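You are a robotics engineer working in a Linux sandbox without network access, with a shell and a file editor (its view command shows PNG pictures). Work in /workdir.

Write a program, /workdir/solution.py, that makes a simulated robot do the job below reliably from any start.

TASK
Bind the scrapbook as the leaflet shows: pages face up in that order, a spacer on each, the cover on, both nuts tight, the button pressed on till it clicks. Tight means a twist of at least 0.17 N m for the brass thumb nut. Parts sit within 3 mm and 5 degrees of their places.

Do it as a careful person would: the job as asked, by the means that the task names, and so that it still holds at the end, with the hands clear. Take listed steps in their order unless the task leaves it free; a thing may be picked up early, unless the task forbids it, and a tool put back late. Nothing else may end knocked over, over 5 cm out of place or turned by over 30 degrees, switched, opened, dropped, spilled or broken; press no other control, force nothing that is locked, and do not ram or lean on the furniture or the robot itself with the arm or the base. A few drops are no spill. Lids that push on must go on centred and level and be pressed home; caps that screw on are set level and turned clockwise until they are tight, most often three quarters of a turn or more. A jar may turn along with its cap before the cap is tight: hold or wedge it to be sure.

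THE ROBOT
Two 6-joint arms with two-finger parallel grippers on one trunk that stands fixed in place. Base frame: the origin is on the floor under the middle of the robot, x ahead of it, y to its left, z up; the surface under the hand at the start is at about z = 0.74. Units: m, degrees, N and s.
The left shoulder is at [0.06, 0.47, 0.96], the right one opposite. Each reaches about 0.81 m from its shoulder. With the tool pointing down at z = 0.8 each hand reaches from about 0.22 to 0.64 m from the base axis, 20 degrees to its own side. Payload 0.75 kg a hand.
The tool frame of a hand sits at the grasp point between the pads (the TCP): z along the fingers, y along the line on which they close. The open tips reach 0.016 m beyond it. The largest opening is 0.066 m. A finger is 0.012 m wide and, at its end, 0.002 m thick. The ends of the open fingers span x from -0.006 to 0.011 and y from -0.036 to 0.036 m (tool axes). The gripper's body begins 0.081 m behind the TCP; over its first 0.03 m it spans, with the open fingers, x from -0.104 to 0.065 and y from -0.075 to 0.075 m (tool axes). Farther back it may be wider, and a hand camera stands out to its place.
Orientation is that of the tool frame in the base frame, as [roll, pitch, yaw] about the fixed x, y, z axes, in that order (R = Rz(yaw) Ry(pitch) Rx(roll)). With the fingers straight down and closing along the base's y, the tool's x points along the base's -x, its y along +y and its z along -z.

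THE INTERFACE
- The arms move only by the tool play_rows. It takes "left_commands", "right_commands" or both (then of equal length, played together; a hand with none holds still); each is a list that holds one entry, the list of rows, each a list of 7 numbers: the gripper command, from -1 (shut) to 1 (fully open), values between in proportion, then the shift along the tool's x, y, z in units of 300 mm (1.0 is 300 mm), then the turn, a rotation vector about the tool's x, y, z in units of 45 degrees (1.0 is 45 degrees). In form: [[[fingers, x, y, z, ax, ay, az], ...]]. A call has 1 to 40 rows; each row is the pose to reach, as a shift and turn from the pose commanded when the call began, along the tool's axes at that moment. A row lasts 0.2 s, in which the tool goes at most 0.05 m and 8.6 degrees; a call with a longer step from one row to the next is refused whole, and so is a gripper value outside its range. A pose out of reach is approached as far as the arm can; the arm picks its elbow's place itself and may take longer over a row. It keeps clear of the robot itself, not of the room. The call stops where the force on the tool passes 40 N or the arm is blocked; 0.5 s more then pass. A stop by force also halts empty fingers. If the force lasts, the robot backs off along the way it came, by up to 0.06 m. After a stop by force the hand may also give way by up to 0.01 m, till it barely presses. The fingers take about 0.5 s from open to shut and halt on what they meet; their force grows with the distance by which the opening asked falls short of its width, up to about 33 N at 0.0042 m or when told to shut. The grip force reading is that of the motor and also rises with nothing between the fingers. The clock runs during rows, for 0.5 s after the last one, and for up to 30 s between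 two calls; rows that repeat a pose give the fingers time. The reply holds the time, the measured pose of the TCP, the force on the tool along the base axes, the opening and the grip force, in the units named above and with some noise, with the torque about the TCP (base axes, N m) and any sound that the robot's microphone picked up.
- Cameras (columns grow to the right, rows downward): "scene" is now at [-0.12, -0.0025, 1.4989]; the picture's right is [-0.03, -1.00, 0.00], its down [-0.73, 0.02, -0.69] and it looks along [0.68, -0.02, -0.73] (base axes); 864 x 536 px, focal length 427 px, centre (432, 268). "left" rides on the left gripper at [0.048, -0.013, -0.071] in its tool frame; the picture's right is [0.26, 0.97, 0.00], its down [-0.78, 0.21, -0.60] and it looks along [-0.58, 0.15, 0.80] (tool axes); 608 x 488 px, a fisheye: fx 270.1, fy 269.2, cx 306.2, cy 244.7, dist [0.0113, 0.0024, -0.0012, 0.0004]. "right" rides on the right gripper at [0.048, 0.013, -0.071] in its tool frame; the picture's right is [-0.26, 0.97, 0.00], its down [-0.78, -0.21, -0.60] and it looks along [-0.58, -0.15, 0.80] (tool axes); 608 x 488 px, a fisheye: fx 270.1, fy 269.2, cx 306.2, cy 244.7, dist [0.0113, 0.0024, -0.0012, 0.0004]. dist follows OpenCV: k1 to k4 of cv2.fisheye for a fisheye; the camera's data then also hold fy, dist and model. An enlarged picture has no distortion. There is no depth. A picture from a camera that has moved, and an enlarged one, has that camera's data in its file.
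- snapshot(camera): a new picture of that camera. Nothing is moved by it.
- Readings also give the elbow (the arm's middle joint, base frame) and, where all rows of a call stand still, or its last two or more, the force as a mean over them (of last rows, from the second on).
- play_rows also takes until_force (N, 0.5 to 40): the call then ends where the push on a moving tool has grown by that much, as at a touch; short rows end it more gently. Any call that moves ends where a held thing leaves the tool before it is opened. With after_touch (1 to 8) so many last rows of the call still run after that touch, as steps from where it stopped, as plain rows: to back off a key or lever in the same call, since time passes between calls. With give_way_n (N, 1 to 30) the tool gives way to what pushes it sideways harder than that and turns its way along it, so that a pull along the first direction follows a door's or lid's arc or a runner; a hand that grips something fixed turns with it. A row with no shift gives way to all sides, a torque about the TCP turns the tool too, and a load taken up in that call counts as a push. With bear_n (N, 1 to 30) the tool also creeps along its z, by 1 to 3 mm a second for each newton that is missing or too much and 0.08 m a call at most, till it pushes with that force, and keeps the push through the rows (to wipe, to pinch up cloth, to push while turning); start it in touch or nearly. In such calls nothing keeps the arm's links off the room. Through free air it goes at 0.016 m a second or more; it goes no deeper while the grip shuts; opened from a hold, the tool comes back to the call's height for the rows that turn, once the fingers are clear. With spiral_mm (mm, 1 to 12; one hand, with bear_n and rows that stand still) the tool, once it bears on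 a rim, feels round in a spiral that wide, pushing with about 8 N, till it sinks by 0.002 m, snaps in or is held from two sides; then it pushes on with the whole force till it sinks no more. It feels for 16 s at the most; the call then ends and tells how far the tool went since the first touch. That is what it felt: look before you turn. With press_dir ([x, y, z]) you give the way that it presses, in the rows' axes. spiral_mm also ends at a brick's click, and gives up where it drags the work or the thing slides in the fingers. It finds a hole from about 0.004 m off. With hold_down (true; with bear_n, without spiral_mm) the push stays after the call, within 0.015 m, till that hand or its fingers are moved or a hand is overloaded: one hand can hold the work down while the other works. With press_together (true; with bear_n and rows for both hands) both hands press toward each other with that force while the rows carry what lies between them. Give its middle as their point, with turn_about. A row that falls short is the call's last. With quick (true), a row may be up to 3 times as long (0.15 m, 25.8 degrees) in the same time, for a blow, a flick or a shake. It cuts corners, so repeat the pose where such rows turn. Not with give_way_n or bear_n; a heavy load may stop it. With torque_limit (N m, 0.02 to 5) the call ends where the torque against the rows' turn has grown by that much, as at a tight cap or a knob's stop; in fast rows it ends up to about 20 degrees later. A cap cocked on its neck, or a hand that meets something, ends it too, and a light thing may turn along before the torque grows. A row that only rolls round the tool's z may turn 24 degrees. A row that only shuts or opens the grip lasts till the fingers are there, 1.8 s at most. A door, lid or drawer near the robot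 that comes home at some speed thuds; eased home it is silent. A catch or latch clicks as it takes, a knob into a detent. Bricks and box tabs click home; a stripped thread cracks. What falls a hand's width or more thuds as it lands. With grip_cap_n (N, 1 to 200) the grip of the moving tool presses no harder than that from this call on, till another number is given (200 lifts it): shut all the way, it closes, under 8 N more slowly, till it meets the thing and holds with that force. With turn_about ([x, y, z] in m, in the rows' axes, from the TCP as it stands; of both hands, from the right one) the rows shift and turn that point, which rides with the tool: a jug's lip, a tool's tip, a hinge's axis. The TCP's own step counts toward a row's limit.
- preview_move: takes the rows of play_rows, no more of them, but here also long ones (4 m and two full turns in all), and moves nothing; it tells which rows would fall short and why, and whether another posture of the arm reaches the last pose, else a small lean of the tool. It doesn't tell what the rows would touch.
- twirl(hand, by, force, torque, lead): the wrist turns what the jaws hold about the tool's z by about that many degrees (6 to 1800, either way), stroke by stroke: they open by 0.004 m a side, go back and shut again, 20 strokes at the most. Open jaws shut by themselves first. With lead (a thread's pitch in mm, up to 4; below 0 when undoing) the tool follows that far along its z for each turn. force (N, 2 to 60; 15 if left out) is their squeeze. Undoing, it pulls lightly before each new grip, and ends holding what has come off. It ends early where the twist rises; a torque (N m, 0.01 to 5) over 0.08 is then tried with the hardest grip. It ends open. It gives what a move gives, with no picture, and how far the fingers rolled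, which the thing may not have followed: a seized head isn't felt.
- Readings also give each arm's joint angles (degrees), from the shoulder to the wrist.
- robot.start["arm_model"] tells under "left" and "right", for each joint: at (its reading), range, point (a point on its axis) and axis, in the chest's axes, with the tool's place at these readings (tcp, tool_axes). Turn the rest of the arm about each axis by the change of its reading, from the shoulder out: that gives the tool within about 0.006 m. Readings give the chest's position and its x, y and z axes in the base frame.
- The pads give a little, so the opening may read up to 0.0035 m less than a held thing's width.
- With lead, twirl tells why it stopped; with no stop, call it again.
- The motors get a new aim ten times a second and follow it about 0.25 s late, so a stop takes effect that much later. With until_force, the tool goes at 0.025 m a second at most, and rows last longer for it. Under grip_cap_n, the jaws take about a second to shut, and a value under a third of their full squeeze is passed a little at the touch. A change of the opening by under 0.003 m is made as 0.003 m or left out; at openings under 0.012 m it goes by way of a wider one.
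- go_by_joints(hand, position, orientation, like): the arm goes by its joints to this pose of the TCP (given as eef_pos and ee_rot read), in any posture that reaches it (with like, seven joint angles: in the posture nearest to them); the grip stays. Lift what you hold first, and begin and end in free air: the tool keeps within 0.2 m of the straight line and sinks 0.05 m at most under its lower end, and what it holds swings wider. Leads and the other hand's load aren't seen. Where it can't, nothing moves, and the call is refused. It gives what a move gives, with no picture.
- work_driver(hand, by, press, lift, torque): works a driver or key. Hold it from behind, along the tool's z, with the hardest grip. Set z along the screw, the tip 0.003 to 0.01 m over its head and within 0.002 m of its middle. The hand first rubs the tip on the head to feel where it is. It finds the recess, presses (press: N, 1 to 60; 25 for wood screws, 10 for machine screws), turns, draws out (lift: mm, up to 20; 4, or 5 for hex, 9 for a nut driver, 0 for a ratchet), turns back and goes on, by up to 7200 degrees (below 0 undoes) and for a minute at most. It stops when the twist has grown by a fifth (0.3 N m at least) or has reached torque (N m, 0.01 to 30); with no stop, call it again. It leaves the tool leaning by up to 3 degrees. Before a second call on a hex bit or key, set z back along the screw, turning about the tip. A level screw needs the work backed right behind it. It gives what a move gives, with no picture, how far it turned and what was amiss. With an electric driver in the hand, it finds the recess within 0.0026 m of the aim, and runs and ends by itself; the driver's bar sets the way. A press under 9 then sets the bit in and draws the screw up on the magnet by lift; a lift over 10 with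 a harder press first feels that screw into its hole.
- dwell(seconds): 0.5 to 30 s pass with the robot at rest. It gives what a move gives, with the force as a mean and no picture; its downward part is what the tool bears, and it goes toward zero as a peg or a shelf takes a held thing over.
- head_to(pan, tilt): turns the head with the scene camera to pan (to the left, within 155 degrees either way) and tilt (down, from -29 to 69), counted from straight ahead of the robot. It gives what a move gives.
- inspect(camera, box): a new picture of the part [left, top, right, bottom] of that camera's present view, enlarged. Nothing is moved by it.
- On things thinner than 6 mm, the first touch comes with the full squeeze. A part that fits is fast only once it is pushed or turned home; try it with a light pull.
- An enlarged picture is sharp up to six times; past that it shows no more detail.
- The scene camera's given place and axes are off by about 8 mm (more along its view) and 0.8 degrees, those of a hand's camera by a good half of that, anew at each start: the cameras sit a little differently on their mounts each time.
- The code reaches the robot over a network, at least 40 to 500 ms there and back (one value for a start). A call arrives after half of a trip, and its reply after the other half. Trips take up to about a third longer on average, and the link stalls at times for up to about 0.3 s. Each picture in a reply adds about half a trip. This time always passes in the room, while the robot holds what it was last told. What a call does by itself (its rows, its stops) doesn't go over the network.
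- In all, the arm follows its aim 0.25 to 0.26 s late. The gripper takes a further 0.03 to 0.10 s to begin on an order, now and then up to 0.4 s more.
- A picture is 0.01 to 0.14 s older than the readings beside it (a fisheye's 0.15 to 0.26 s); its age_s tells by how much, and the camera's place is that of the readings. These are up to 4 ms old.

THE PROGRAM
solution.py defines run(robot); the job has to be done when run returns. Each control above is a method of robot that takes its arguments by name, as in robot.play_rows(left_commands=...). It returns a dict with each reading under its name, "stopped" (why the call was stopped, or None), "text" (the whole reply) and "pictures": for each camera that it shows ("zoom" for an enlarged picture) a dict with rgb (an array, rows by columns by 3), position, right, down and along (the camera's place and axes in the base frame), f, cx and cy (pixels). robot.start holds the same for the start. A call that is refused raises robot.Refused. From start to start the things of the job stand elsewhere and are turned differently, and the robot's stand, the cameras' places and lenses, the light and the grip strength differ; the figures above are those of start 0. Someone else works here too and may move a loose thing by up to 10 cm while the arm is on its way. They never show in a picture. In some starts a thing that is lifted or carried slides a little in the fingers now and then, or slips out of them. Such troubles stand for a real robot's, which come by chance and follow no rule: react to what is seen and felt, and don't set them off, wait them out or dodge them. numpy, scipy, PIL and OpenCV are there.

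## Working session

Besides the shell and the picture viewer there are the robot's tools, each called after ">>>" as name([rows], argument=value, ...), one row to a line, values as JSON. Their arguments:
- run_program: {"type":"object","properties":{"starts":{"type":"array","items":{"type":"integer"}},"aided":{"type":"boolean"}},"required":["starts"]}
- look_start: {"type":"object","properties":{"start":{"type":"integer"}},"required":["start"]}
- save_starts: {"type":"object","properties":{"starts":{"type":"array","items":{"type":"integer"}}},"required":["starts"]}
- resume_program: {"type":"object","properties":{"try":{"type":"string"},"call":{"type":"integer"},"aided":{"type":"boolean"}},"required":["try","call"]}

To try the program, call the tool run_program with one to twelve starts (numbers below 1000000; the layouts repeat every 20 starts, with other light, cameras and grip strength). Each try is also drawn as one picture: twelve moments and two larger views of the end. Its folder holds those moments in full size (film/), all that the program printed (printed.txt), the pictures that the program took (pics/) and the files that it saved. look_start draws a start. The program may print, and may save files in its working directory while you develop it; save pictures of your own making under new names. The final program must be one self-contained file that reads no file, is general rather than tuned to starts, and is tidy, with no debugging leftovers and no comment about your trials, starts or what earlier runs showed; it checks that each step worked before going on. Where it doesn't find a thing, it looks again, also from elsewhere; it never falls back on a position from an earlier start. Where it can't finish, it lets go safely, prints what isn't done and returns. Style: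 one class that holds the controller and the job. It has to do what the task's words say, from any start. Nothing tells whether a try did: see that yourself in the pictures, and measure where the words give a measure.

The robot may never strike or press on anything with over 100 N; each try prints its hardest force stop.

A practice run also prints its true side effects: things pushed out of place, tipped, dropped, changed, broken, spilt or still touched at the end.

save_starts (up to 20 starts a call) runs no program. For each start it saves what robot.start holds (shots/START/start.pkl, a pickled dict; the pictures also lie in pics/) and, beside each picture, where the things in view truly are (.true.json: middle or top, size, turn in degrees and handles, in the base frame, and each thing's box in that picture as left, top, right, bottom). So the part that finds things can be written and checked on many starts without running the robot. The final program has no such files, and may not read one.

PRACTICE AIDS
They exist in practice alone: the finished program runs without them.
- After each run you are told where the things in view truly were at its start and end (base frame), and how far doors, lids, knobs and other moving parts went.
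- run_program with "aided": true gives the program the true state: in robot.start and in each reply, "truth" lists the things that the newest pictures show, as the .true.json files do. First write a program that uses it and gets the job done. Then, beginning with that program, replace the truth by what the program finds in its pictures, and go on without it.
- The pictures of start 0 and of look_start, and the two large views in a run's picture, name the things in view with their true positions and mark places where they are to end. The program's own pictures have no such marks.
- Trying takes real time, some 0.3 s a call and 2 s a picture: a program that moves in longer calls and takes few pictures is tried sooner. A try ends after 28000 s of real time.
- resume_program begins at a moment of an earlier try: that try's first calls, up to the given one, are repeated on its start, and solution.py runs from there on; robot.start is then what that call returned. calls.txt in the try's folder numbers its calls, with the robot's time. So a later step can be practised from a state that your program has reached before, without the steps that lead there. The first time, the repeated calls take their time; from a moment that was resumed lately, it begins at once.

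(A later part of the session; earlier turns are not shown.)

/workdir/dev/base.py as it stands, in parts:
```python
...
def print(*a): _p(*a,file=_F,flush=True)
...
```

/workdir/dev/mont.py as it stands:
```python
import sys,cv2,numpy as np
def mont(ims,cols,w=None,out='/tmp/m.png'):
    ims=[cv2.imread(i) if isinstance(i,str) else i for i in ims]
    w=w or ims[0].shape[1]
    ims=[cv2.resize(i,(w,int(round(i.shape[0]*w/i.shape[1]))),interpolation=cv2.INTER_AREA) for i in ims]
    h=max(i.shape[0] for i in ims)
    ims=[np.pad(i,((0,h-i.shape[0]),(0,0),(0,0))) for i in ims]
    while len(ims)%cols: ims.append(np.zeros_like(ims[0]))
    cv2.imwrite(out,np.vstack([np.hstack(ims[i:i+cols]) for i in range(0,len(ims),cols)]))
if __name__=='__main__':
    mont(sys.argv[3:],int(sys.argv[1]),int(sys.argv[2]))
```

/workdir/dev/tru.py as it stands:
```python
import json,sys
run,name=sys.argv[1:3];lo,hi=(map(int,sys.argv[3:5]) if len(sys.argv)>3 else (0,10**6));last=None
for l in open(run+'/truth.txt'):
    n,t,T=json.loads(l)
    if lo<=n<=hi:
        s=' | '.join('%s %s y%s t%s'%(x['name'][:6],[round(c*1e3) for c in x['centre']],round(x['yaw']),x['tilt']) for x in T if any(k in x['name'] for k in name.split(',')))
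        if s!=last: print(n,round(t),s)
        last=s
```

```bash
cd /workdir; awk '$1>=590 && $1<=700' runs/035_start73/out.txt | cut -c1-200 | head -70; python3 dev/tru.py runs/035_start73 cover 590 700; ls runs/035_start73 | grep -E '^d6' | tr '\n' ' '; cat src/25_plan.py
```

```text
590   held cover sh 0.98 n 119 at [388.4 -61.9 817. ] d [-0.  -0.  -1.3] [-1.5 -0.7 -0.1]
595   laid r miss [0.2 1.5 0.1] [0.5 0.  0. ]  F [-4. -4.  3.] gap 51.0 D 501
597   choose cover [1.5 1.4 0.4]
603   sight cover sh 0.91 n 172 at [387.6 -61.9 753.9] d [-1.7 -1.8 -0.1] [-0.  -0.  -0.4]
606   sight cover sh 0.92 n 172 at [388.  -61.8 754. ] d [0.3 0.1 0.1] [ 0. -0.  0.]
610   lowered l miss [0.5 0.1 1. ] [-0.  -0.2  0.1]  F [-1.  2.  3.] gap 66.0 D 543
613   behind [210.0, -140.0] chest position: [-0.0001, 0.0, 0.9599] chest axes: [[1.0, 0.0, 0.0], [0.0, 1.0, 0.0], [0.0, 0.0, 1.0]] head pan, tilt: [0.0, 48.0] stopped in row 13 (left hand): the held 
614   LOST cover [530.1 149.4 891.3]
618 survey t 1217 [458.8 160.1] 0.1 gr0 re0 bl0 ye0 pi0 co1 sp0 nu2 bu1 
618   choose cover [inf inf inf]
618   choose cover [inf inf]
618   choose cover [inf inf]
618   choose nut [0.  1.4]
618   hop nut left [379.6  89.9 764. ] [338.3 419.9 764. ]
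623   sight nut sh 0.83 n 52 at [378.6  89.8 765.3] d [-1.  -0.1  1.3] [-0.3 -0.4  0. ]
627   lowered l miss [-1.  -0.3  0.3] [ 0.1  0.2 -0. ]  F [ 1. -1.  3.] gap 38.1 D 496
630   behind  [180.0, -170.0] chest position: [-0.0001, 0.0, 0.9599] chest axes: [[1.0, 0.0, 0.0], [0.0, 1.0, 0.0], [0.0, 0.0, 1.0]] head pan, tilt: [0.0, 48.0] stopped in row 4 (left hand): the held 
631   LOST nut [341.1 415.4 833. ]
635 survey t 1250 [458.8 160.2] 0.1 gr0 re0 bl0 ye0 pi0 co0 sp0 nu2 bu1 
638 survey t 1250 [458.8 160.1] 0.1 gr0 re0 bl0 ye0 pi0 co0 sp0 nu2 bu1 
641 survey t 1266 [458.8 160.1] 0.1 gr0 re0 bl0 ye0 pi0 co0 sp0 nu2 bu1 
644 survey t 1273 [458.8 160.1] 0.1 gr0 re0 bl0 ye0 pi0 co0 sp0 nu2 bu1 
647 survey t 1280 [458.8 160.1] 0.1 gr0 re0 bl0 ye0 pi0 co0 sp0 nu2 bu1 
651 survey t 1291 [458.8 160.1] 0.1 gr0 re0 bl0 ye0 pi0 co0 sp0 nu2 bu1 
654 survey t 1298 [458.8 160.1] 0.1 gr0 re0 bl0 ye0 pi0 co0 sp0 nu2 bu1 
657 survey t 1306 [458.8 160.1] 0.1 gr0 re0 bl0 ye0 pi0 co0 sp0 nu2 bu1 
665   push l miss [   1.7 -182.     2. ] [-0.7  0.2 -2. ] [  1.9 -16.6   3.2] F [ 9. 12. -1.] gap 0.0 D 417
666   push l miss [   5.9 -171.7    2.2] [-0.6 -0.2 -2.2] [  6.  -31.3   4. ] F [ 6. 14. -6.] gap 0.0 D 411
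667   push l miss [   0.5 -136.5    1.4] [-0.3 -0.2 -0.2] [  2.7 -21.2   4.1] F [ 4. 10.  0.] gap 0.0 D 406
668   push l miss [   2.5 -126.3    1. ] [-0.4 -0.5 -1.5] [  3.5 -36.    4.1] F [ 6. 15. -3.] gap 0.0 D 401
669   push l miss [   2.6 -103.1    1.2] [ 0.   0.  -1.1] [  3.2 -37.9   4.7] F [ 6. 17. -2.] gap 0.0 D 395
670   push l miss [  2.  -74.5   1. ] [ 0.  -0.4 -0.1] [  1.8 -34.3   4.9] F [ 6. 15. -3.] gap 0.0 D 393
671   push l miss [  0.6 -50.7   1. ] [-0.1 -0.2 -0. ] [ -0.5 -35.7   5.4] F [ 5. 14. -3.] gap 0.0 D 391
672   push l miss [  1.4 -27.    0.9] [-0.  -0.4 -0.3] [ -1.6 -37.    5.7] F [ 7. 15. -3.] gap 0.0 D 390
673   push l miss [ 2.9 -1.1  0.8] [-0.  -0.6 -0.1] [ -1.7 -36.3   6. ] F [ 2. 15. -3.] gap 0.0 D 390
678 survey t 1353 [461.5 -28.1] 0.6 gr0 re0 bl0 ye0 pi0 co0 sp0 nu2 bu1 
692   draw l miss [24.2 -3.   1.6] [-1.2 -1.4 -1.6] [  8.7 -21.7   3.6] F [-15.  12.   3.] gap 0.0 D 402
692   draw r miss [14.7  3.4 -3.8] [ 0.7 -0.2  2.5] [-1.1 23.   1.3] F [ -6. -10.   2.] gap 0.0 D 407
693   draw l miss [ 4.2 -2.1  1.3] [-1.2 -1.4 -1.6] [  6.6 -25.9   3.9] F [-17.  13.   4.] gap 0.0 D 422
693   draw r miss [ 0.2  4.4 -0.4] [ 0.9 -0.2  2.8] [-0.9 27.9  1.7] F [ -5. -11.   2.] gap 0.0 D 422
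700 survey t 1406 [474.8 -29.1] -1.1 gr0 re0 bl0 ye0 pi0 co0 sp0 nu2 bu1 
590 1162 black  [380, -63, 819] y-150 t2 | orange [376, 26, 756] y63 t0 | back c [512, 158, 788] y-90 t0
591 1165 black  [383, -63, 784] y-150 t1 | orange [376, 26, 756] y63 t0 | back c [512, 158, 788] y-90 t0
592 1167 black  [381, -62, 783] y-150 t1 | orange [376, 26, 756] y63 t0 | back c [512, 158, 788] y-90 t0
593 1169 black  [381, -63, 768] y-150 t1 | orange [376, 26, 756] y63 t0 | back c [512, 158, 788] y-90 t0
594 1171 black  [381, -63, 759] y-150 t1 | orange [376, 26, 756] y63 t0 | back c [512, 158, 788] y-90 t0
595 1172 black  [381, -63, 757] y-150 t1 | orange [376, 26, 756] y63 t0 | back c [512, 158, 788] y-90 t0
596 1174 black  [381, -63, 756] y-150 t0 | orange [376, 26, 756] y63 t0 | back c [512, 158, 788] y-90 t0
597 1176 black  [380, -63, 756] y-151 t0 | orange [376, 26, 756] y63 t0 | back c [512, 158, 788] y-90 t0
598 1181 black  [380, -63, 756] y-151 t0 | orange [376, 26, 756] y63 t0
599 1185 black  [380, -63, 756] y-151 t0 | orange [376, 26, 756] y63 t0 | back c [512, 158, 788] y-90 t0
612 1206 black  [377, -59, 766] y-151 t1 | orange [376, 26, 756] y63 t0 | back c [512, 158, 788] y-90 t0
613 1210 black  [441, 36, 783] y-103 t23 | orange [358, 26, 756] y46 t0 | back c [512, 158, 788] y-90 t0
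615 1217 black  [441, 36, 783] y-103 t23 | orange [358, 26, 756] y46 t0
619 1224 black  [441, 36, 783] y-103 t23 | orange [358, 26, 756] y46 t0 | back c [512, 158, 788] y-90 t0
620 1226 black  [437, 30, 785] y-104 t19 | orange [358, 26, 756] y46 t0 | back c [512, 158, 788] y-90 t0
621 1229 black  [438, 27, 782] y-104 t19 | orange [358, 26, 756] y46 t0 | back c [512, 158, 788] y-90 t0
622 1230 black  [438, 27, 781] y-104 t21 | orange [358, 26, 756] y46 t0 | back c [512, 158, 788] y-90 t0
624 1232 black  [438, 26, 781] y-103 t21 | orange [358, 26, 756] y46 t0 | back c [512, 158, 788] y-90 t0
625 1234 black  [440, 22, 776] y-106 t16 | orange [358, 26, 756] y46 t0 | back c [512, 158, 788] y-90 t0
627 1237 black  [440, 22, 770] y-107 t12 | orange [358, 26, 756] y46 t0 | back c [512, 158, 788] y-90 t0
632 1250 black  [440, 22, 770] y-107 t12 | orange [358, 26, 756] y46 t0
639 1264 black  [440, 22, 770] y-107 t12 | orange [358, 26, 756] y46 t0 | back c [512, 158, 788] y-90 t0
648 1288 black  [440, 22, 770] y-107 t12 | orange [358, 26, 756] y46 t0
655 1304 black  [440, 22, 770] y-107 t12 | orange [358, 26, 756] y46 t0 | back c [512, 158, 788] y-90 t0
658 1313 black  [440, 22, 770] y-107 t12 | orange [358, 26, 756] y46 t0
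659 1317 black  [440, 22, 770] y-107 t12 | orange [358, 26, 756] y46 t0 | back c [512, 158, 788] y-90 t0
666 1331 black  [439, 12, 770] y-106 t12 | orange [357, 16, 756] y46 t0 | back c [510, 148, 788] y-90 t0
667 1333 black  [441, -22, 760] y-107 t3 | orange [359, -17, 756] y45 t0 | back c [512, 114, 788] y-90 t0
668 1335 black  [441, -31, 760] y-107 t3 | orange [359, -26, 756] y45 t0 | back c [512, 104, 788] y-90 t0
669 1337 black  [441, -52, 760] y-107 t3 | orange [360, -46, 756] y46 t0 | back c [513, 81, 788] y-90 t0
670 1339 black  [441, -80, 760] y-107 t3 | orange [360, -72, 756] y45 t0 | back c [513, 52, 788] y-90 t0
671 1342 black  [441, -102, 760] y-107 t3 | orange [360, -92, 756] y45 t0 | back c [513, 29, 788] y-90 t0
672 1344 black  [441, -125, 760] y-107 t3 | orange [360, -113, 756] y45 t0 | back c [513, 5, 788] y-90 t0
673 1346 black  [441, -151, 760] y-107 t3 | orange [361, -136, 756] y45 t0 | back c [513, -21, 788] y-90 t0
674 1348 black  [441, -159, 760] y-107 t3 | orange [361, -143, 756] y45 t0
679 1363 black  [441, -159, 760] y-107 t3 | orange [361, -143, 756] y45 t0 | back c [513, -29, 788] y-90 t0
692 1392 black  [445, -159, 760] y-107 t3 | orange [365, -143, 756] y45 t0 | back c [517, -29, 788] y-90 t0
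693 1395 black  [451, -159, 760] y-108 t3 | orange [371, -142, 756] y44 t0 | back c [526, -31, 788] y-91 t0
696 1402 black  [451, -159, 760] y-108 t3 | orange [371, -142, 756] y44 t0
d603_sightcover.jpg d606_sightcover.jpg d618_survey.jpg d623_sightnut.jpg d635_survey.jpg d638_survey.jpg d641_survey.jpg d644_survey.jpg d647_survey.jpg d651_survey.jpg d654_survey.jpg d657_survey.jpg d678_survey.jpg 

# ---------------------------------------------------------------- grasps and free room

PAD, NUT_PAD = 0.004, 0.001
# What it costs to lay a part down and take it anew, beside the costs of grasps.
HOP = 5
WRIST = 0.20
EASY_REACH, FULL_REACH, ARM_LENGTH = 0.545, 0.585, 0.606
# Sheets are taken by their raised decoration: its middle, its width and the turn of its flats.
HANDLES = {'green': (0.012, 0, 0.054, 0), 'red': (0.012, 0.008, 0.042, 0), 'blue': (0.012, 0, 0.048, 0),
           'yellow': (0.012, -0.007, 0.034, 0), 'pink': (0.012, 0, 0.039, -22.5), 'cover': (0.010, 0.016, 0.052, 0)}
WIDTHS = {name: handle[2] for name, handle in HANDLES.items()} | {'spacer': SPACER[1], 'nut': NUT[0], 'button': BUTTON[0]}
# The box round each kind of part: its size and the height of its middle in the part's frame.
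BOXES = dict.fromkeys(SHEETS, ((*SHEET[:2], 0.018), -0.001)) | {
    'spacer': (SPACER, 0), 'nut': ((0.021, 0.021, NUT[1]), -NUT[1] / 2), 'button': ((0.023, 0.023, BUTTON[1]), -BUTTON[1] / 2)}
# The robot's own stand, the pegs on the board and the place of the frame that holds the back cover.
STAND = (pose((0.0, 0, 0.73)), (0.354, 1.4, 0.2))
PEGS = ((-0.085, 0.0), (-0.085, 0.06))
RISERS = (0.10, 0.09, 0.008)
# Where both hands reach the board best, and how far from a spot a part is no longer in the way.
PASSING, ROOM = (0.35, 0.0), 0.12
FRAME = flat((0.06, 0, SHEET[2]), -np.pi / 2)


def box_of(kind, at):
    size, middle = BOXES[kind]
    return at @ pose((0, 0, middle)), size


def corners_of(box):
    frame, size = box
    return carry(frame, np.array([(x, y, z) for z in (-0.5, 0.5) for x, y in oblong(1, 1)]) * size)


def clearance(points, boxes):
    """The least distance from the points to the boxes; below zero where one lies inside."""
    least = 1.0
    for frame, size in boxes:
        beyond = np.abs((points - frame[:3, 3]) @ frame[:3, :3]) - np.array(size) / 2
        least = min(least, (np.linalg.norm(np.maximum(beyond, 0), axis=1) + np.minimum(beyond.max(axis=1), 0)).min())
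    return least


def hand_points(opening):
    """Points on the fingers, the gripper's body and its camera, in the tool frame."""
    heights = np.array([0, 0.004, 0.008, 0.013, 0.02, 0.03, 0.04, 0.05, 0.065, 0.08])
    back, front, thick = (np.interp(heights, np.array(FINGER)[:, 0], column) for column in np.array(FINGER)[:, 1:].T)
    fingers = [np.c_[back + (front - back) * across, side * (opening / 2 + thick * out), TIP - heights]
               for across in (0, 0.5, 1) for out in (0, 0.5, 1) for side in (-1, 1)]
    body = grid(0.169, 0.15, -0.02, 6) - (0, 0, 0.081)
    camera = grid(0.0, 0.06, 0.064, 3) - (0, 0, 0.058)
    return np.vstack([*fingers, body, camera])


def shoulder(arm):
    return arm.base[:3, 3] + arm.errors[6:9]


def stretch(arm, tools):
    """The distance from the shoulder to the wrist, for one tool pose or an array of them."""
    return np.linalg.norm(tools[..., :3, 3] - WRIST * tools[..., :3, 2] - shoulder(arm), axis=-1)


def strain(arm, tools):
    """A cost that grows as the arm nears its full reach or the wrist the end of its roll.

    It is infinite beyond those, and where the hand would be in line with the forearm.
    """
    heading = np.arctan2(tools[..., 1, 3] - arm.base[1, 3], tools[..., 0, 3] - arm.base[0, 3])
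    roll = wrapped(np.arctan2(-tools[..., 0, 1], tools[..., 1, 1]) - heading)
    reach = stretch(arm, tools)
    out = np.minimum(reach / ARM_LENGTH, 1)
    forearm = np.stack([out * np.cos(heading), out * np.sin(heading), -np.sqrt(1 - out ** 2)], axis=-1)
    bent = (forearm * tools[..., :3, 2]).sum(axis=-1) < np.cos(22 * DEG)
    cost = 100 * np.maximum(0, reach - EASY_REACH) + 0.25 * roll ** 2
    return np.where(bent & (reach > 0.22) & (reach < FULL_REACH) & (np.abs(roll) < 140 * DEG), cost, np.inf)


def upright(at):
    """A spacer's frame with the upper face on top."""
    return at if at[2, 2] >= 0 else at @ pose(turn=(np.pi, 0, 0))


def levelled(at):
    """The pose without the slight tilts, from flat or from on edge, that are only errors of the fit."""
    roll, pitch, yaw = Rotation.from_matrix(at[:3, :3]).as_euler('xyz')
    roll = np.sign(roll) * np.pi / 2 if abs(roll) > 70 * DEG else roll * (abs(roll) > 5 * DEG)
    angles = roll, pitch * (abs(pitch) > 3 * DEG), yaw
    return pose(at[:3, 3], Rotation.from_euler('xyz', angles).as_matrix())


def turned(seat):
    """The ways in which a round part may sit there."""
    return [seat @ flat((0, 0, 0), yaw * DEG) for yaw in range(0, 360, 15)]


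def grasps(kind, final):
    """Tool poses in the part's frame, each with a cost. The final ones are those that suit setting it in the book."""
    if kind == 'nut' and final:
        return [(hand_down((0, 0, 0.003 - NUT[1] + TIP), yaw * DEG) @ pose((-NUT_PAD, 0, 0)), 0) for yaw in range(0, 360, 15)]
    if kind in ROUND:
        spots = [(0, 0, 0.002 - BOXES[kind][0][2], yaw, 0) for yaw in range(0, 360, 15)]
    elif kind == 'spacer':
        spots = [(x * MM, 0, 0.0015 - SPACER[2] / 2, yaw, abs(x) / 12) for x in range(-24, 25, 8) for yaw in (0, 180)]
    else:
        x, y, _, turn = HANDLES[kind]
        spots = [(x, y, 0.0015, yaw + turn, 0) for yaw in ((90,) if final else (90, 270))]
    leans = (0,) if kind == 'button' and final else (0, 12, 20, 27, 35)
    return [(hand_down((x, y, z + 0.005 * np.sin(lean * DEG)), yaw * DEG, lean * DEG) @ pose((-PAD, 0, -TIP)), cost + lean / 20)
            for x, y, z, yaw, cost in spots for lean in leans]


def best_grasp(arm, kind, at, boxes, seats=()):
    """The cheapest way for the arm to take the part and, if there are seats, to set it in one. None costs infinitely."""
    best = Record(cost=np.inf, arm=arm, seats=seats)
    for opening in (WIDTHS[kind] + 0.014, WIDTHS[kind] + 0.008):
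        points = hand_points(min(opening, OPEN))
        for grasp, cost in grasps(kind, len(seats) > 0):
            tool = at @ grasp
            cost += strain(arm, tool) + 60 * (WIDTHS[kind] + 0.014 - opening)
            cost += min((2 * strain(arm, seat @ grasp) for seat in seats), default=0)
            if cost < best.cost:
                room = clearance(carry(tool, points), boxes)
                cost += 1000 * max(0, 0.004 - room) if room > -0.002 else np.inf
                if cost < best.cost:
                    best = Record(cost=cost, grip=grasp, opening=opening, arm=arm, seats=seats)
    return best
```

```bash
cd /workdir; python3 dev/mont.py 2 900 runs/035_start73/d618_survey.jpg runs/035_start73/d635_survey.jpg runs/035_start73/d641_survey.jpg runs/035_start73/d647_survey.jpg; cp /tmp/m.png /tmp/m73.png; python3 dev/mont.py 1 1400 runs/035_start67/d328_survey.jpg
```

```text
(no output)
```

View /tmp/m73.png

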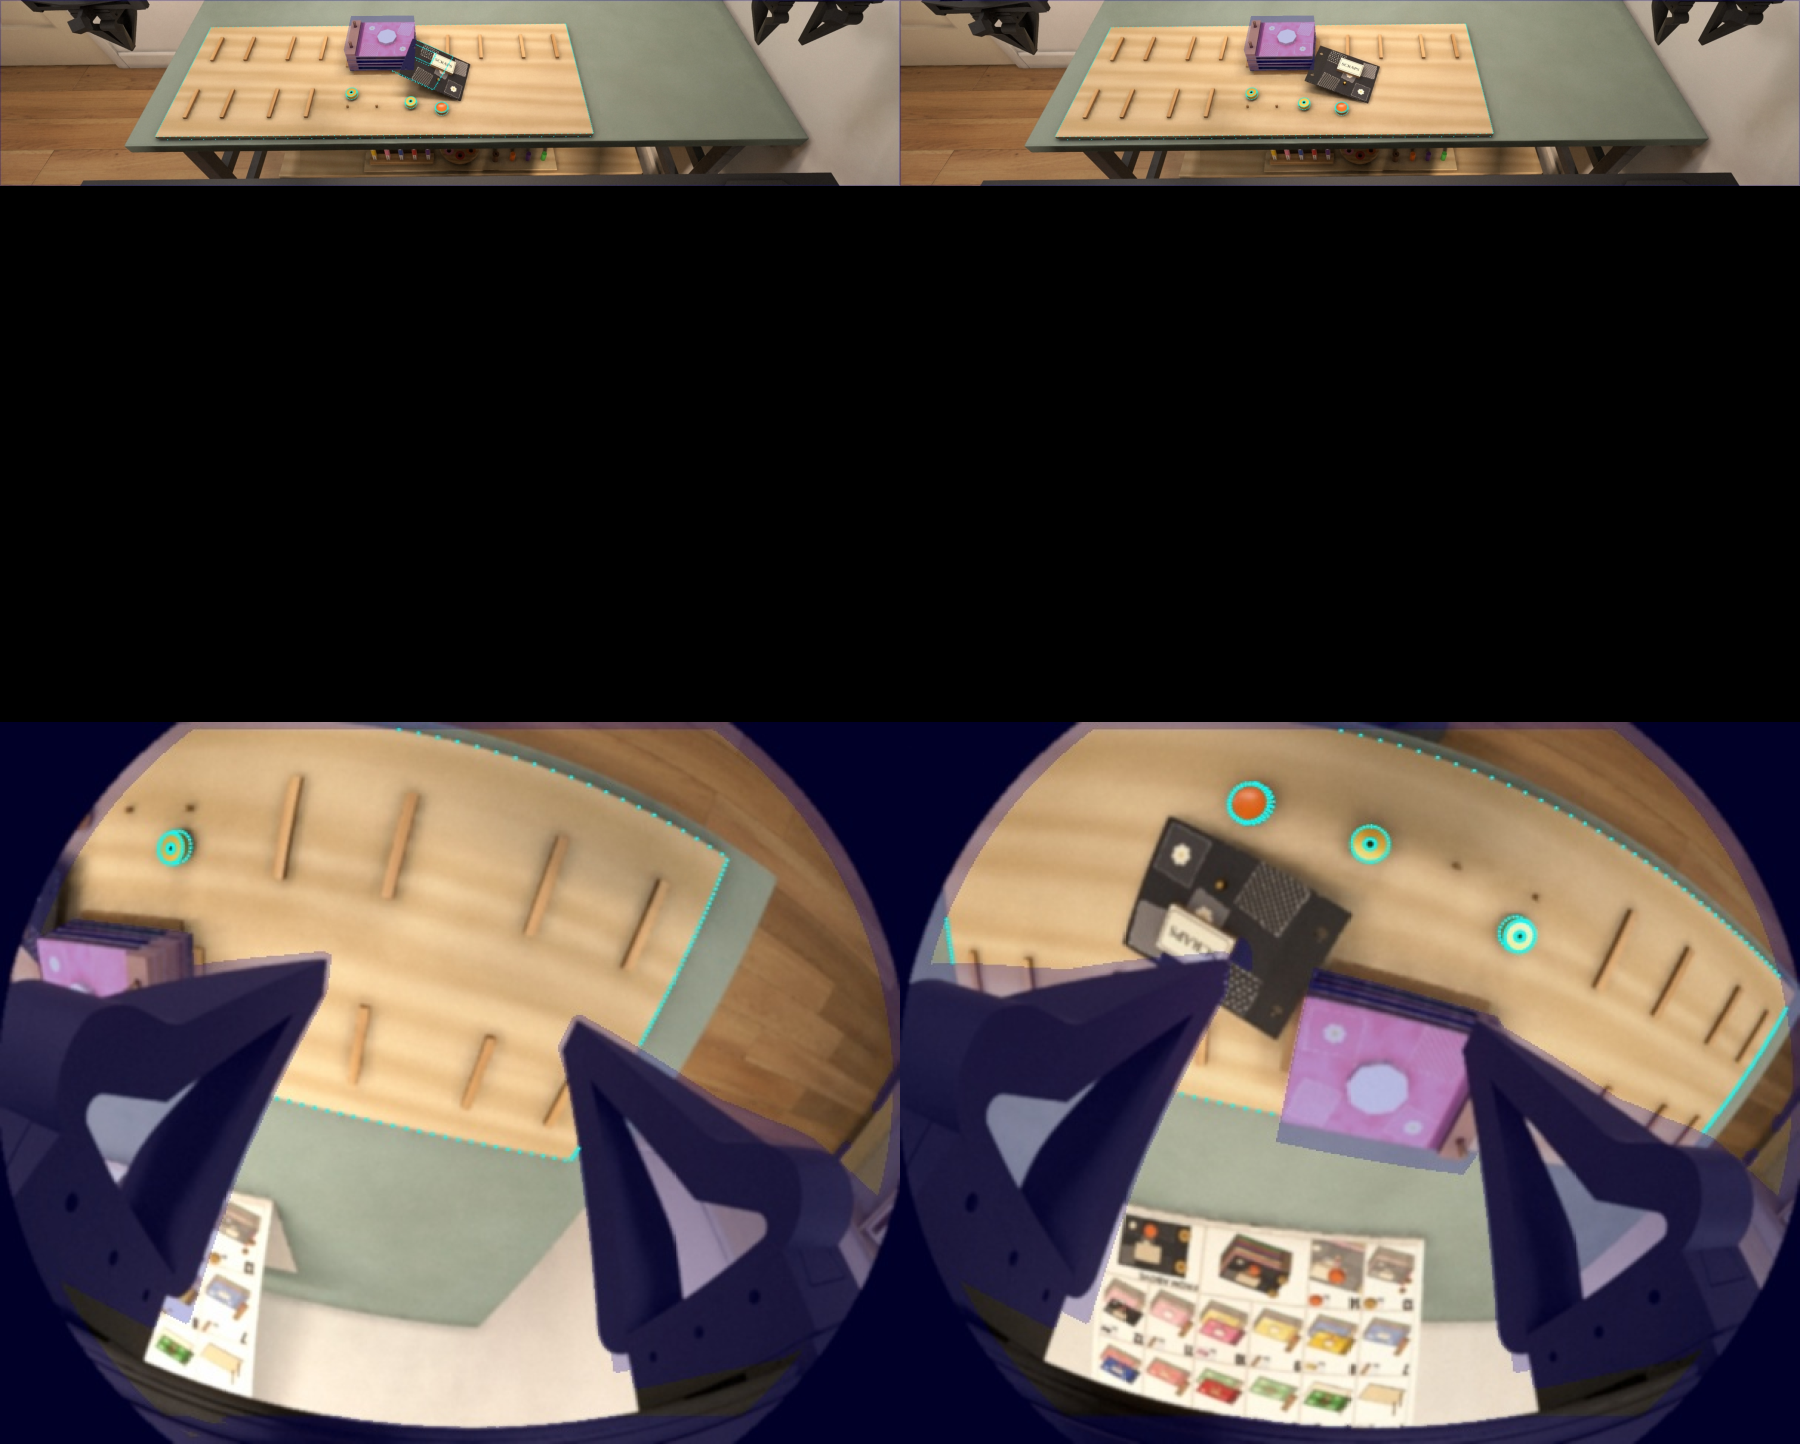

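View /tmp/m.png

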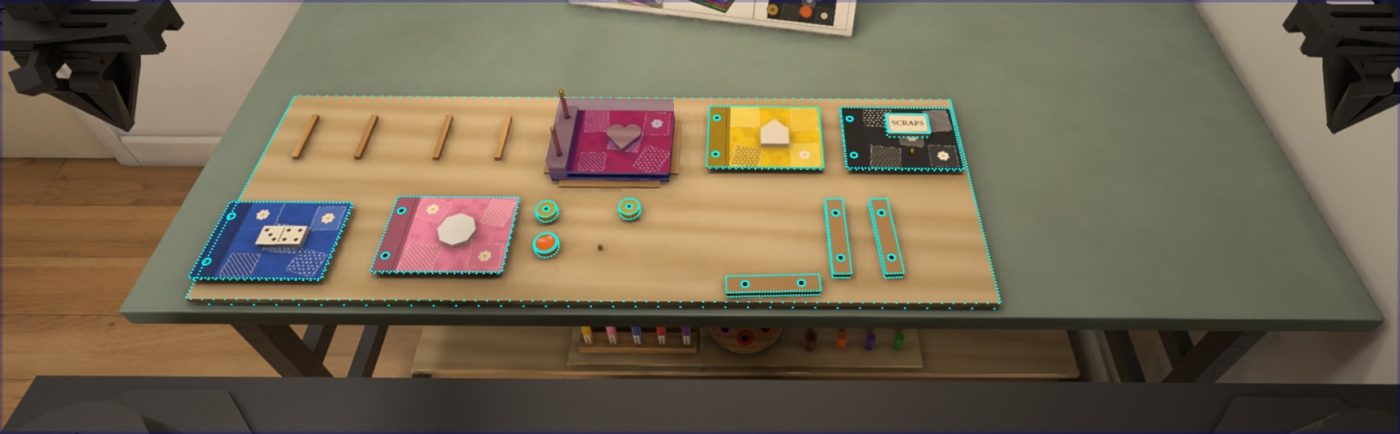

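```bash
cd /workdir; for a in "66 black 507 513" "68 black 501 507" "78 red 170 200" "80 yellow 422 428" "73 brass 627 632" "66 pink 425 445"; do set -- $a; echo "== $a"; python3 dev/tru.py runs/035_start$1 $2 $3 $4 | cut -c1-150; awk -v a=$3 -v b=$4 '$1>=a && $1<=b' runs/035_start$1/out.txt | grep -v behind| cut -c1-160; done; echo; awk '$1>=80 && $1<=100' runs/035_start70/out.txt | cut -c1-200
```

```text
== 66 black 507 513
507 836 black  [509, -197, 763] y-90 t0
510 840 black  [502, -201, 767] y-91 t7
511 842 black  [503, -201, 763] y-91 t0
508   lowered r miss [ 0.2 -0.2  0.9] [-0.1  0.3  0.2]  F [2. 1. 2.] gap 65.8 D 535
512   LOST cover [363.2  -9.4 837.4]
== 68 black 501 507
501 882 black  [510, -192, 763] y-90 t0
502 883 black  [510, -192, 764] y-90 t0
503 885 black  [510, -191, 763] y-91 t0
504 886 black  [506, -194, 775] y-91 t1
505 888 black  [513, -193, 763] y-84 t0
502   lowered r miss [ 0.8 -1.   1. ] [-0.2 -0.1 -0. ]  F [-4. -2.  4.] gap 65.8 D 545
506   LOST cover [350.8 -19.5 837.3]
== 78 red 170 200
170 284 red he [507, 323, 763] y-91 t0
173 288 red he [500, 324, 780] y-91 t1
174 290 red he [503, 326, 763] y-88 t0
189 315 red he [497, 328, 780] y-88 t1
190 318 red he [488, 150, 872] y-91 t1
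192 321 red he [490, 149, 839] y-91 t1
193 323 red he [490, 147, 838] y-90 t0
194 325 red he [491, 147, 840] y-90 t0
197 328 red he [491, 147, 835] y-90 t0
198 328 red he [491, 147, 833] y-90 t0
200 331 red he [491, 147, 828] y-90 t0
171   lowered l miss [-1.2  0.3  1.1] [ 0.1 -0.  -0.1]  F [ 2. -1.  1.] gap 55.9 D 446
175   LOST red [501.3 139.4 887.8]
178 survey t 296 [434.2 150. ] -0.4 gr0 re1 bl1 ye1 pi1 co1 sp4 nu2 bu1 
178   choose red [0.8 0.  inf]
183   sight red sh 1.00 n 103 at [506.4 328.4 761.1] d [-0.2 -0.2 -0.2] [-0.2  0.1  0. ]
187   lowered l miss [-0.8  0.9  0.6] [-0.2  0.1 -0.4]  F [2. 0. 3.] gap 55.9 D 442
191   held red sh 0.99 n 87 at [491.  151.7 869.6] d [0.4 0.3 0.3] [-0.  -0.5 -0.1]
194   settled l miss [0.5 0.  0.1] [ 0.1 -0.2 -0.2]  F [ 2. -1.  2.] gap 39.6 D 531
196   held red sh 0.98 n 87 at [493.4 149.5 838. ] d [ 0.   0.1 -0. ] [-0. -0. -0.]
199   at tips l miss [ -0.4   0.7 -11.4] [ 0.3  0.  -0.1]  F [0. 0. 2.] gap 39.6 D 530
== 80 yellow 422 428
422 735 yellow [510, -25, 763] y-89 t0
424 738 yellow [511, -25, 764] y-89 t0
425 739 yellow [509, -29, 774] y-89 t1
426 743 yellow [324, 67, 756] y-89 t0
423   lowered r miss [1.4 1.5 1.6] [ 0.4 -0.1  0.1]  F [-5. -7.  3.] gap 47.5 D 543
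427   LOST yellow [304.7  51.5 840.8]
== 73 brass 627 632
627 1237 brass  [396, 213, 757] y-4 t0 | brass  [372, 89, 757] y119 t0
629 1240 brass  [396, 213, 757] y-4 t0 | brass  [366, 96, 768] y119 t2
630 1243 brass  [396, 213, 757] y-4 t0 | brass  [369, 102, 757] y117 t0
627   lowered l miss [-1.  -0.3  0.3] [ 0.1  0.2 -0. ]  F [ 1. -1.  3.] gap 38.1 D 496
631   LOST nut [341.1 415.4 833. ]
== 66 pink 425 445
425 702 pink t [361, 330, 763] y-90 t0
427 705 pink t [360, 329, 763] y-90 t0
428 706 pink t [355, 333, 785] y-90 t1
429 710 pink t [494, 157, 865] y-90 t3
431 713 pink t [496, 156, 838] y-90 t1
432 715 pink t [495, 155, 838] y-90 t0
435 717 pink t [496, 155, 834] y-90 t0
436 718 pink t [495, 155, 832] y-90 t0
437 720 pink t [495, 155, 826] y-90 t0
438 721 pink t [496, 155, 822] y-90 t0
439 722 pink t [496, 155, 820] y-90 t0
440 722 pink t [496, 154, 820] y-90 t0
441 724 pink t [496, 155, 808] y-90 t0
442 725 pink t [496, 154, 805] y-90 t0
443 726 pink t [496, 154, 803] y-90 t0
426   lowered l miss [0.4 1.2 0.1] [0.5 0.1 0.1]  F [ 1. -0.  3.] gap 52.8 D 334
430   SLID pink sh 0.99 n 115 at [500.4 160.9 863.6] d [ 0.3  0.3 -5.7] [-2.2 -3.  -0. ]
432   settled l miss [0.3 0.1 1. ] [-0.2 -0.1 -0.3]  F [ 2. -1.  2.] gap 37.6 D 565
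434   held pink sh 0.98 n 114 at [501.6 159.4 836.7] d [ 0.  0. -0.] [0. 0. 0.]
436   at tips l miss [ -0.    0.4 -10.9] [-0.1  0.1 -0.3]  F [ 1. -1.  1.] gap 37.6 D 563
439   threaded l miss [-0.2  0.7  0.2] [-0.2  0.  -0.3]  F [0. 0. 2.] gap 37.6 D 562
440   held pink sh 0.91 n 106 at [502.2 158.6 818.9] d [-0.  -0.1  0. ] [ 0.1 -0.1 -0. ]
442   seated l miss [-0.5  0.5 -0.3] [-0.2  0.1 -0.2]  F [ 0. -0.  2.] gap 37.6 D 560

80   draw l miss [ 2.  -5.3  1.7] [-0.   0.9 -2.3] [ -8.7 -27.3   2. ] F [ 9. 14. -1.] gap 0.0 D 381
80   draw r miss [-0.8  2.1  0.6] [1.2 1.8 3.8] [-18.3  29.9  -6. ] F [ 16. -14.   1.] gap 0.0 D 373
86 survey t 178 [446.7 -22.1] -0.6 gr1 re1 bl1 ye1 pi1 co1 sp5 nu2 bu1 
92   push r miss [ -2.  175.2  -0.1] [0.2 0.1 1.8] [-5.9 18.1 -3.7] F [ 2. -8.  3.] gap 0.0 D 388
93   push r miss [ -2.4 175.4   0.2] [0.9 0.  3.4] [-9.1 42.6 -3.6] F [  2. -19.   7.] gap 0.0 D 387
94   behind 02, 0.0001, 0.9602] chest axes: [[1.0, 0.0, 0.0], [0.0, 1.0, 0.0], [0.0, 0.0, 1.0]] head pan, tilt: [0.0, 48.1] stops so far: 1 stopped in row 5 (right hand): the arm was blocked (hand on 
94   push r miss [ -2.  175.5   0.3] [1.1 0.4 4.2] [0. 0. 0.] F [-2. -1. -0.] gap 0.0 D 385
95   push r miss [ -0.7 150.1   0.5] [0.7 0.3 1.9] [-0.1 -0.4  0.3] F [-1.  0. -0.] gap 0.0 D 385
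96   push r miss [ -0.4 145.3   0.3] [0.6 0.1 2.6] [-0.4 19.7  0.2] F [-5. -8.  3.] gap 0.0 D 385
97   push r miss [ -1.5 141.1  -0.1] [ 1.1 -0.1  3.3] [-3.4 40.3 -0.1] F [ -8. -18.   6.] gap 0.0 D 387
98   push r miss [  1.8 104.2  -0.2] [ 0.4 -0.2  0.6] [-3.7 28.4 -0.2] F [ -6. -13.   2.] gap 0.0 D 389
99   push r miss [-1.3 92.   0.2] [ 0.6 -0.1  1.5] [-7.5 41.2  0.1] F [ -6. -18.   6.] gap 0.0 D 393
100   push r miss [-0.3 68.6  0.4] [ 0.3 -0.2  1.3] [-10.1  42.8   0.4] F [ -4. -17.   2.] gap 0.0 D 396
```

```bash
cd /workdir; awk '$1>=575 && $1<=870' runs/035_start64/out.txt | grep -v "choose" | cut -c1-170; python3 - <<'E'
import json
last=None
for l in open('runs/035_start64/truth.txt'):
    n,t,tr=json.loads(l)
    if n==600: print([x for x in tr if 'nut' in x['name']])
E
```

```text
575   lowered l miss [ 0.3 -0.8  0.8] [ 0.2 -0.1 -0.1]  F [-0.  2.  3.] gap 37.8 D 420
579   held nut sh 0.78 n 35 at [484.3 230.7 878.6] d [-0.1  0.2  0.1] [ 0. -0. -0.]
586   settled l miss [-0.2 -0.3  0.5] [-0.1 -0.1  0.1]  F [ 1. -1.  3.] gap 23.0 D 485
588   held nut sh 0.84 n 32 at [487.6 231.5 847.1] d [-0.1 -0.1  0.1] [-0. -0. -0.]
590   at tips l miss [-0.2 -0.3 -8.2] [-0.1 -0.1  0.1]  F [ 2. -1.  3.] gap 23.0 D 484
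592   threaded l miss [ 0.6 -0.7 -0.3] [-0.1 -0.2  0.1]  F [-3.  3.  6.] gap 23.0 D 482
593   held nut sh 0.82 n 32 at [486.8 231.9 832.1] d [-0.1  0.   0.1] [-0. -0.  0.]
594   stroke [486.7 229.9 833.1] 164.88056289773323 [ 2.8 -2.5  2. ] 33.8
595   stroke [485.8 230.7 831.5] 164.89507487861502 [ 3.9 -2.9  0.7] 33.6
596   stroke [485.4 230.5 830.3] 165.20236142977254 [-1.2  1.7 -0.6] 33.6
597   stroke [484.3 230.9 829.7] 164.76729863768298 [-0.6  0.4  0.2] 33.8
598   stroke [487.4 232.  829.2] 5.433638784722922 [ 2.5 -1.8  3.2] 22.8
611   straddle l miss [0.4 0.6 0.6] [-0.1  0.   0.4]  F [-0.  0.  3.] gap 33.8 D 483
634   tighten -45.71942350942354 [  0.   53.7  42.3 135.4  70.7  89.8 106.7   0.9  37.1 136.4  -7.9  48.   94.3 135.2  87.5  30.3 118.1 132.8   8.3 153.2]
647   straddle l miss [-0.3  0.2  0.3] [ 0.2 -0.  -0.1]  F [1. 0. 2.] gap 34.0 D 482
648   stroke [486.4 232.4 832.7] 164.40682049355829 [-1.8 -0.1  0.3] 34.6
649   stroke [486.  232.8 831.5] 164.99623866036822 [ 2.7 -2.   0.1] 34.4
650   stroke [487.4 231.6 831.1] -104.98538669653595 [ 3.4 -0.1  1.9] 22.4
657   straddle l miss [ 0.1  0.7 -0.4] [-0.1 -0.  -0.1]  F [ 1. -0.  3.] gap 34.0 D 484
665   tighten -10.812945901791227 [  0.  103.   82.  193.8 320.5]
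669   sight nut sh 0.98 n 47 at [485.1 231.9 832.1] d [-2.4  0.6  6.5] [-2.3  1.1  0. ]
671   sight nut sh 0.83 n 53 at [486.8 232.5 826.2] d [-0.6  1.3  0.6] [ 0.3 -0.4  0. ]
676   sight nut sh 0.84 n 54 at [403.9 105.2 764.6] d [-0.3  0.1  0.6] [-0.6 -0.6  0. ]
680   lowered l miss [ 0.6 -1.4  0.6] [-0.6 -0.3  0.1]  F [-4.  5.  1.] gap 38.0 D 494
684   held nut sh 0.93 n 39 at [543.5 233.9 880.2] d [-0.4  0.5  0.1] [-0.  0. -0.]
686   settled l miss [ 0.2  0.2 -2.6] [ 0.5 -0.2  0.3]  F [ 1. -1.  3.] gap 22.2 D 538
688   held nut sh 0.93 n 38 at [547.3 231.  849.9] d [ 0.1  0.  -0. ] [-0.  0. -0.]
690   at tips l miss [ 0.   0.4 -7.4] [ 0.5 -0.2  0.3]  F [ 1. -1.  2.] gap 22.2 D 536
692   threaded l miss [ 0.6 -0.8 -0.2] [ 0.4 -0.4  0.2]  F [-4.  3.  5.] gap 22.2 D 535
693   held nut sh 0.85 n 35 at [546.9 231.9 831.9] d [-0.1 -0.   0.1] [-0.  0.  0.]
694   stroke [546.3 231.  833.7] 164.78910994314407 [-3.   1.8  0.9] 34.4
695   stroke [544.3 231.5 832.2] 164.66321733215833 [-5.8  2.1  0.7] 34.4
696   stroke [545.  230.3 832.5] 165.42255042179022 [-5.4  3.  -0.4] 34.6
697   stroke [544.1 230.8 831.7] 165.3546445461342 [-1.8  2.3  1.7] 34.4
698   stroke [544.8 230.  831.1] 165.5557967076425 [ 0.  -0.2  0.4] 34.4
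699   stroke [543.9 229.3 830.6] 165.4315018160559 [-0.9  0.8  0.2] 34.4
700   stroke [543.6 228.2 829.9] 165.29399220417173 [ 4.3 -2.8  0. ] 34.4
701   stroke [546.7 232.7 830.3] 116.33882265764979 [-2.6  1.7 -0.2] 22.599999999999998
711   straddle l miss [0.  0.4 0.1] [-0.1  0.3 -0.3]  F [1. 0. 2.] gap 33.6 D 534
734   tighten -5.722409751777736 [  0.  254.   93.8  70.6  93.3  41.9 113.2  85.3   7.7  95.2  73.5 111.6  92.9  86.2  99.1  79.7  75.7 125.8 111.7  70.6]
738   sight nut sh 0.94 n 45 at [545.5 231.4 831.4] d [-2.   0.4  5.8] [-3.8  2.2  0. ]
740   sight nut sh 0.80 n 51 at [546.7 231.8 826. ] d [-0.8  0.8  0.4] [ 0.3 -0.4 -0. ]
749   straddle l miss [0.4 0.8 0.7] [ 0.1  0.5 -0.2]  F [ 0. -1.  3.] gap 34.0 D 481
772   tighten -8.58668629018409 [  0.   99.8  97.9 118.   75.8  57.3  91.  123.6  60.8  88.5  86.5 113.5 105.3  85.8 109.9 121.7 103.9  95.   97.8 -14.4]
783   straddle l miss [-0.1  0.3  0.4] [0.1 0.2 0.1]  F [ 1. -0.  3.] gap 33.8 D 481
784   stroke [488.8 230.8 835.6] 25.995225987593347 [ 3.9 -1.6 -0.1] 22.599999999999998
793   straddle l miss [0.3 0.5 0.5] [ 0.1  0.2 -0. ]  F [0. 0. 1.] gap 33.6 D 482
816   tighten 19.43827725960737 [  0.   71.8  16.7  93.4  -0.8  43.6  55.2  46.7  39.3  36.5  48.9  53.5  69.7  37.6  92.8 102.  153.8  87.7  83.6  97.6]
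829   straddle l miss [-0.3  1.6  0.7] [0.2 0.2 0.3]  F [0. 1. 3.] gap 33.4 D 482
830   stroke [488.6 230.9 834.4] 12.112370118085478 [ 0.8 -1.1 -0.6] 22.599999999999998
841   straddle l miss [-0.4  1.2  0.6] [ 0.1 -0.2  0.3]  F [ 0. -2.  3.] gap 33.4 D 484
864   tighten 34.03989122114306 [  0.  -74.9  -1.  192.5 270.  267.5 243.6 150.   -4.8 -68.5  69.2 244.2 249.2  99.4  69.7  75.5  87.3  63.9 211.1 281.5]
869   sight cover sh 0.80 n 149 at [516.3 171.1 812.4] d [-1.   0.  -0.3] [ 0.2 -0.2 -0.2]
869   sight stud sh 0.62 n 29 at [490.  161.3 819.2] d [-0.2 -0.  -0. ] [ 0. -0.  0.]
[{'name': 'brass thumb nut', 'centre': [0.478, 0.221, 0.821], 'size': [0.024, 0.024, 0.013], 'yaw': -58.0, 'tilt': 0, 'foot_top_z': [0.815, 0.828]}, {'name': 'brass thumb nut', 'centre': [0.394, 0.095, 0.757], 'size': [0.024, 0.024, 0.013], 'yaw': 0.0, 'tilt': 0, 'foot_top_z': [0.751, 0.764]}]
```

```bash
cd /workdir; cat > dev/nuts.py <<'E'
import sys,json,re,numpy as np
R=sys.argv[1]
T={}
for l in open(R+'/truth.txt'):
    n,t,tr=json.loads(l);T[n]=[x for x in tr if 'nut' in x['name'] and x['centre'][2]>.8]
def at(n):
    k=max(m for m in T if m<=n);return sorted(T[k],key=lambda x:x['centre'][0])
prev=None
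for l in open(R+'/out.txt'):
    m=re.match(r'(\d+)\s+(stroke|straddle|tighten)',l)
    if not m: continue
    n=int(m[1]);s=' '.join('%4.0f z%.0f'%(x['yaw'],x['foot_top_z'][1]*1e3) for x in at(n))
    if m[2]=='tighten':
        v=l[l.index('[')+1:l.index(']')].split();k=len(v)-1
        print(n,'tighten',' '.join('%.0f'%float(x) for x in v[1:]))
        for i in range(len(at(n))): print('      yaw',' '.join('%.0f'%at(c)[i]['yaw'] for c in range(n-k,n+1) if len(at(c))>i))
    elif m[2]=='stroke': print(n,'stroke q %.0f'%float(l.split(']')[1].split()[0]),s)
    else: print(l[:60],s)
E
python3 dev/nuts.py runs/035_start64;python3 dev/nuts.py runs/035_start62
```

```text
594 stroke q 165    8 z831
595 stroke q 165   37 z830
596 stroke q 165   70 z829
597 stroke q 165  102 z828
598 stroke q 5  -58 z828
611   straddle l miss [0.4 0.6 0.6] [-0.1  0.   0.4]  F [-0.  -58 z828
634 tighten 54 42 135 71 90 107 1 37 136 -8 48 94 135 88 30 118 133 8 153
      yaw -58 -62 -65 -69 -73 -76 -80 -85 -89 -92 -96 -100 -104 -108 -112 -116 -120 -124 -128 -131
647   straddle l miss [-0.3  0.2  0.3] [ 0.2 -0.  -0.1]  F [ -131 z828
648 stroke q 164   28 z827
649 stroke q 165   59 z826
650 stroke q -105  146 z826
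657   straddle l miss [ 0.1  0.7 -0.4] [-0.1 -0.  -0.1]  F [  146 z826
665 tighten 103 82 194 320
      yaw 146 146 146 146 145
694 stroke q 165  145 z826 -148 z831
695 stroke q 165  146 z826 -117 z830
696 stroke q 165  145 z826  -86 z829
697 stroke q 165  145 z826  -58 z828
698 stroke q 166  145 z826  -29 z828
699 stroke q 165  145 z826    2 z827
700 stroke q 165  146 z826   33 z826
701 stroke q 116  146 z826  -20 z826
711   straddle l miss [0.  0.4 0.1] [-0.1  0.3 -0.3]  F [1.   146 z826  -20 z826
734 tighten 254 94 71 93 42 113 85 8 95 74 112 93 86 99 80 76 126 112 71
      yaw 145 145 145 145 145 145 145 145 145 145 145 145 145 145 145 145 145 145 145 145
      yaw -20 -21 -24 -28 -32 -37 -41 -44 -49 -52 -57 -60 -65 -69 -73 -76 -80 -84 -88 -93
749   straddle l miss [0.4 0.8 0.7] [ 0.1  0.5 -0.2]  F [ 0.  145 z826  -92 z826
772 tighten 100 98 118 76 57 91 124 61 88 86 114 105 86 110 122 104 95 98 -14
      yaw 145 142 138 134 130 126 122 118 114 110 106 102 98 94 90 86 82 78 74 70
      yaw -92 -92 -92 -92 -92 -92 -92 -92 -92 -92 -92 -92 -92 -92 -92 -92 -92 -92 -92 -92
783   straddle l miss [-0.1  0.3  0.4] [0.1 0.2 0.1]  F [ 1.   70 z825  -92 z825
784 stroke q 26   71 z825  -92 z825
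793   straddle l miss [0.3 0.5 0.5] [ 0.1  0.2 -0. ]  F [0.    71 z825  -92 z825
816 tighten 72 17 93 -1 44 55 47 39 36 49 54 70 38 93 102 154 88 84 98
      yaw 70 67 62 59 55 51 47 42 39 35 31 27 23 19 15 11 7 3 -1 -5
      yaw -92 -92 -92 -92 -92 -92 -92 -92 -92 -92 -92 -92 -92 -92 -92 -92 -92 -92 -92 -92
829   straddle l miss [-0.3  1.6  0.7] [0.2 0.2 0.3]  F [0.    -3 z825  -92 z825
830 stroke q 12   -4 z825  -92 z825
841   straddle l miss [-0.4  1.2  0.6] [ 0.1 -0.2  0.3]  F [   -4 z825  -92 z825
864 tighten -75 -1 192 270 268 244 150 -5 -68 69 244 249 99 70 76 87 64 211 282
      yaw -4 -4 -4 -4 -4 -4 -4 -4 -4 -4 -4 -4 -4 -6 -10 -14 -18 -23 -25 -25
      yaw -92 -92 -92 -92 -92 -92 -92 -92 -92 -92 -92 -92 -92 -92 -92 -92 -92 -92 -92 -92
590 stroke q 165   32 z831
591 stroke q 165   63 z830
592 stroke q 165   94 z829
593 stroke q 165  125 z828
594 stroke q 165  155 z827
595 stroke q 165 -174 z827
596 stroke q 165 -143 z826
597 stroke q 127 -168 z826
606   straddle l miss [-0.1  0.2 -0.4] [0.2 0.1 0.1]  F [ 1. -168 z826
612 tighten 160 309
      yaw -168 -171 -174
648 stroke q 165 -174 z826    1 z831
649 stroke q 121 -175 z826  -43 z831
657   straddle l miss [-0.2  0.2  0.8] [0.2 0.1 0.1]  F [ 2. -175 z826  -43 z831
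680 tighten -34 6 6 -31 5 -4 -32 -21 15 -68 26 16 26 5 -4 26 35 -14 -4
      yaw -175 -175 -175 -175 -175 -175 -175 -175 -175 -175 -175 -175 -175 -175 -175 -175 -175 -175 -175 -175
      yaw -43 -47 -51 -55 -59 -63 -67 -71 -75 -79 -83 -87 -91 -95 -99 -103 -107 -111 -115 -119
687   straddle l miss [ 0.2 -0.3  0.7] [-0.1 -0.3  0.4]  F [ -175 z826 -119 z831
688 stroke q 165 -175 z826   45 z830
689 stroke q 165 -175 z826   77 z829
690 stroke q 165 -175 z826  108 z828
691 stroke q 165 -174 z826  153 z828
692 stroke q 165 -174 z826 -176 z827
693 stroke q -139 -174 z826 -122 z826
702   straddle l miss [ 0.8  0.3 -0.1] [ 0.   0.3 -0.2]  F [ -174 z826 -123 z826
725 tighten 54 25 15 54 14 15 5 35 -16 44 14 -5 14 24 34 43 63 73 42
      yaw -174 -174 -174 -174 -174 -174 -174 -174 -174 -174 -174 -174 -174 -174 -174 -174 -174 -174 -174 -175
      yaw -123 -126 -130 -134 -138 -142 -146 -150 -154 -158 -162 -166 -170 -174 -178 178 174 170 166 162
732   straddle l miss [-0.3  0.1  0.3] [-0.2 -0.1 -0. ]  F [ -174 z826  163 z826
733 stroke q 15 -174 z826  150 z826
743   straddle l miss [-0.3  0.3 -0.2] [ 0.2 -0.  -0. ]  F [ -174 z826  150 z826
766 tighten 48 40 58 70 70 29 60 89 26 56 48 66 108 99 78 68 58 108 79
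      yaw -174 -174 -174 -174 -174 -174 -174 -174 -174 -174 -174 -174 -174 -174 -174 -175 -175 -175 -175 -175
      yaw 149 149 146 142 139 135 130 126 123 119 115 111 107 103 99 95 91 87 83 79
777   straddle l miss [0.5 0.4 0.7] [-0. -0. -0.]  F [-2.  0 -174 z826   79 z826
778 stroke q 31 -174 z826   80 z826
786   straddle l miss [-0.   0.4  0.5] [-0. -0. -0.]  F [ 1. -174 z826   80 z826
796 tighten 205 182 125 92 171 344
      yaw -174 -174 -174 -174 -174 -174 -175
      yaw 80 80 79 79 79 79 79
806   straddle l miss [0.1 1.2 1.5] [-0.1  0.3  0. ]  F [ 1. -175 z826   79 z826
817 tighten 64 74 164 235 269 196 325
      yaw -174 -178 179 175 171 168 165 162
      yaw 79 79 79 79 79 79 79 79
```

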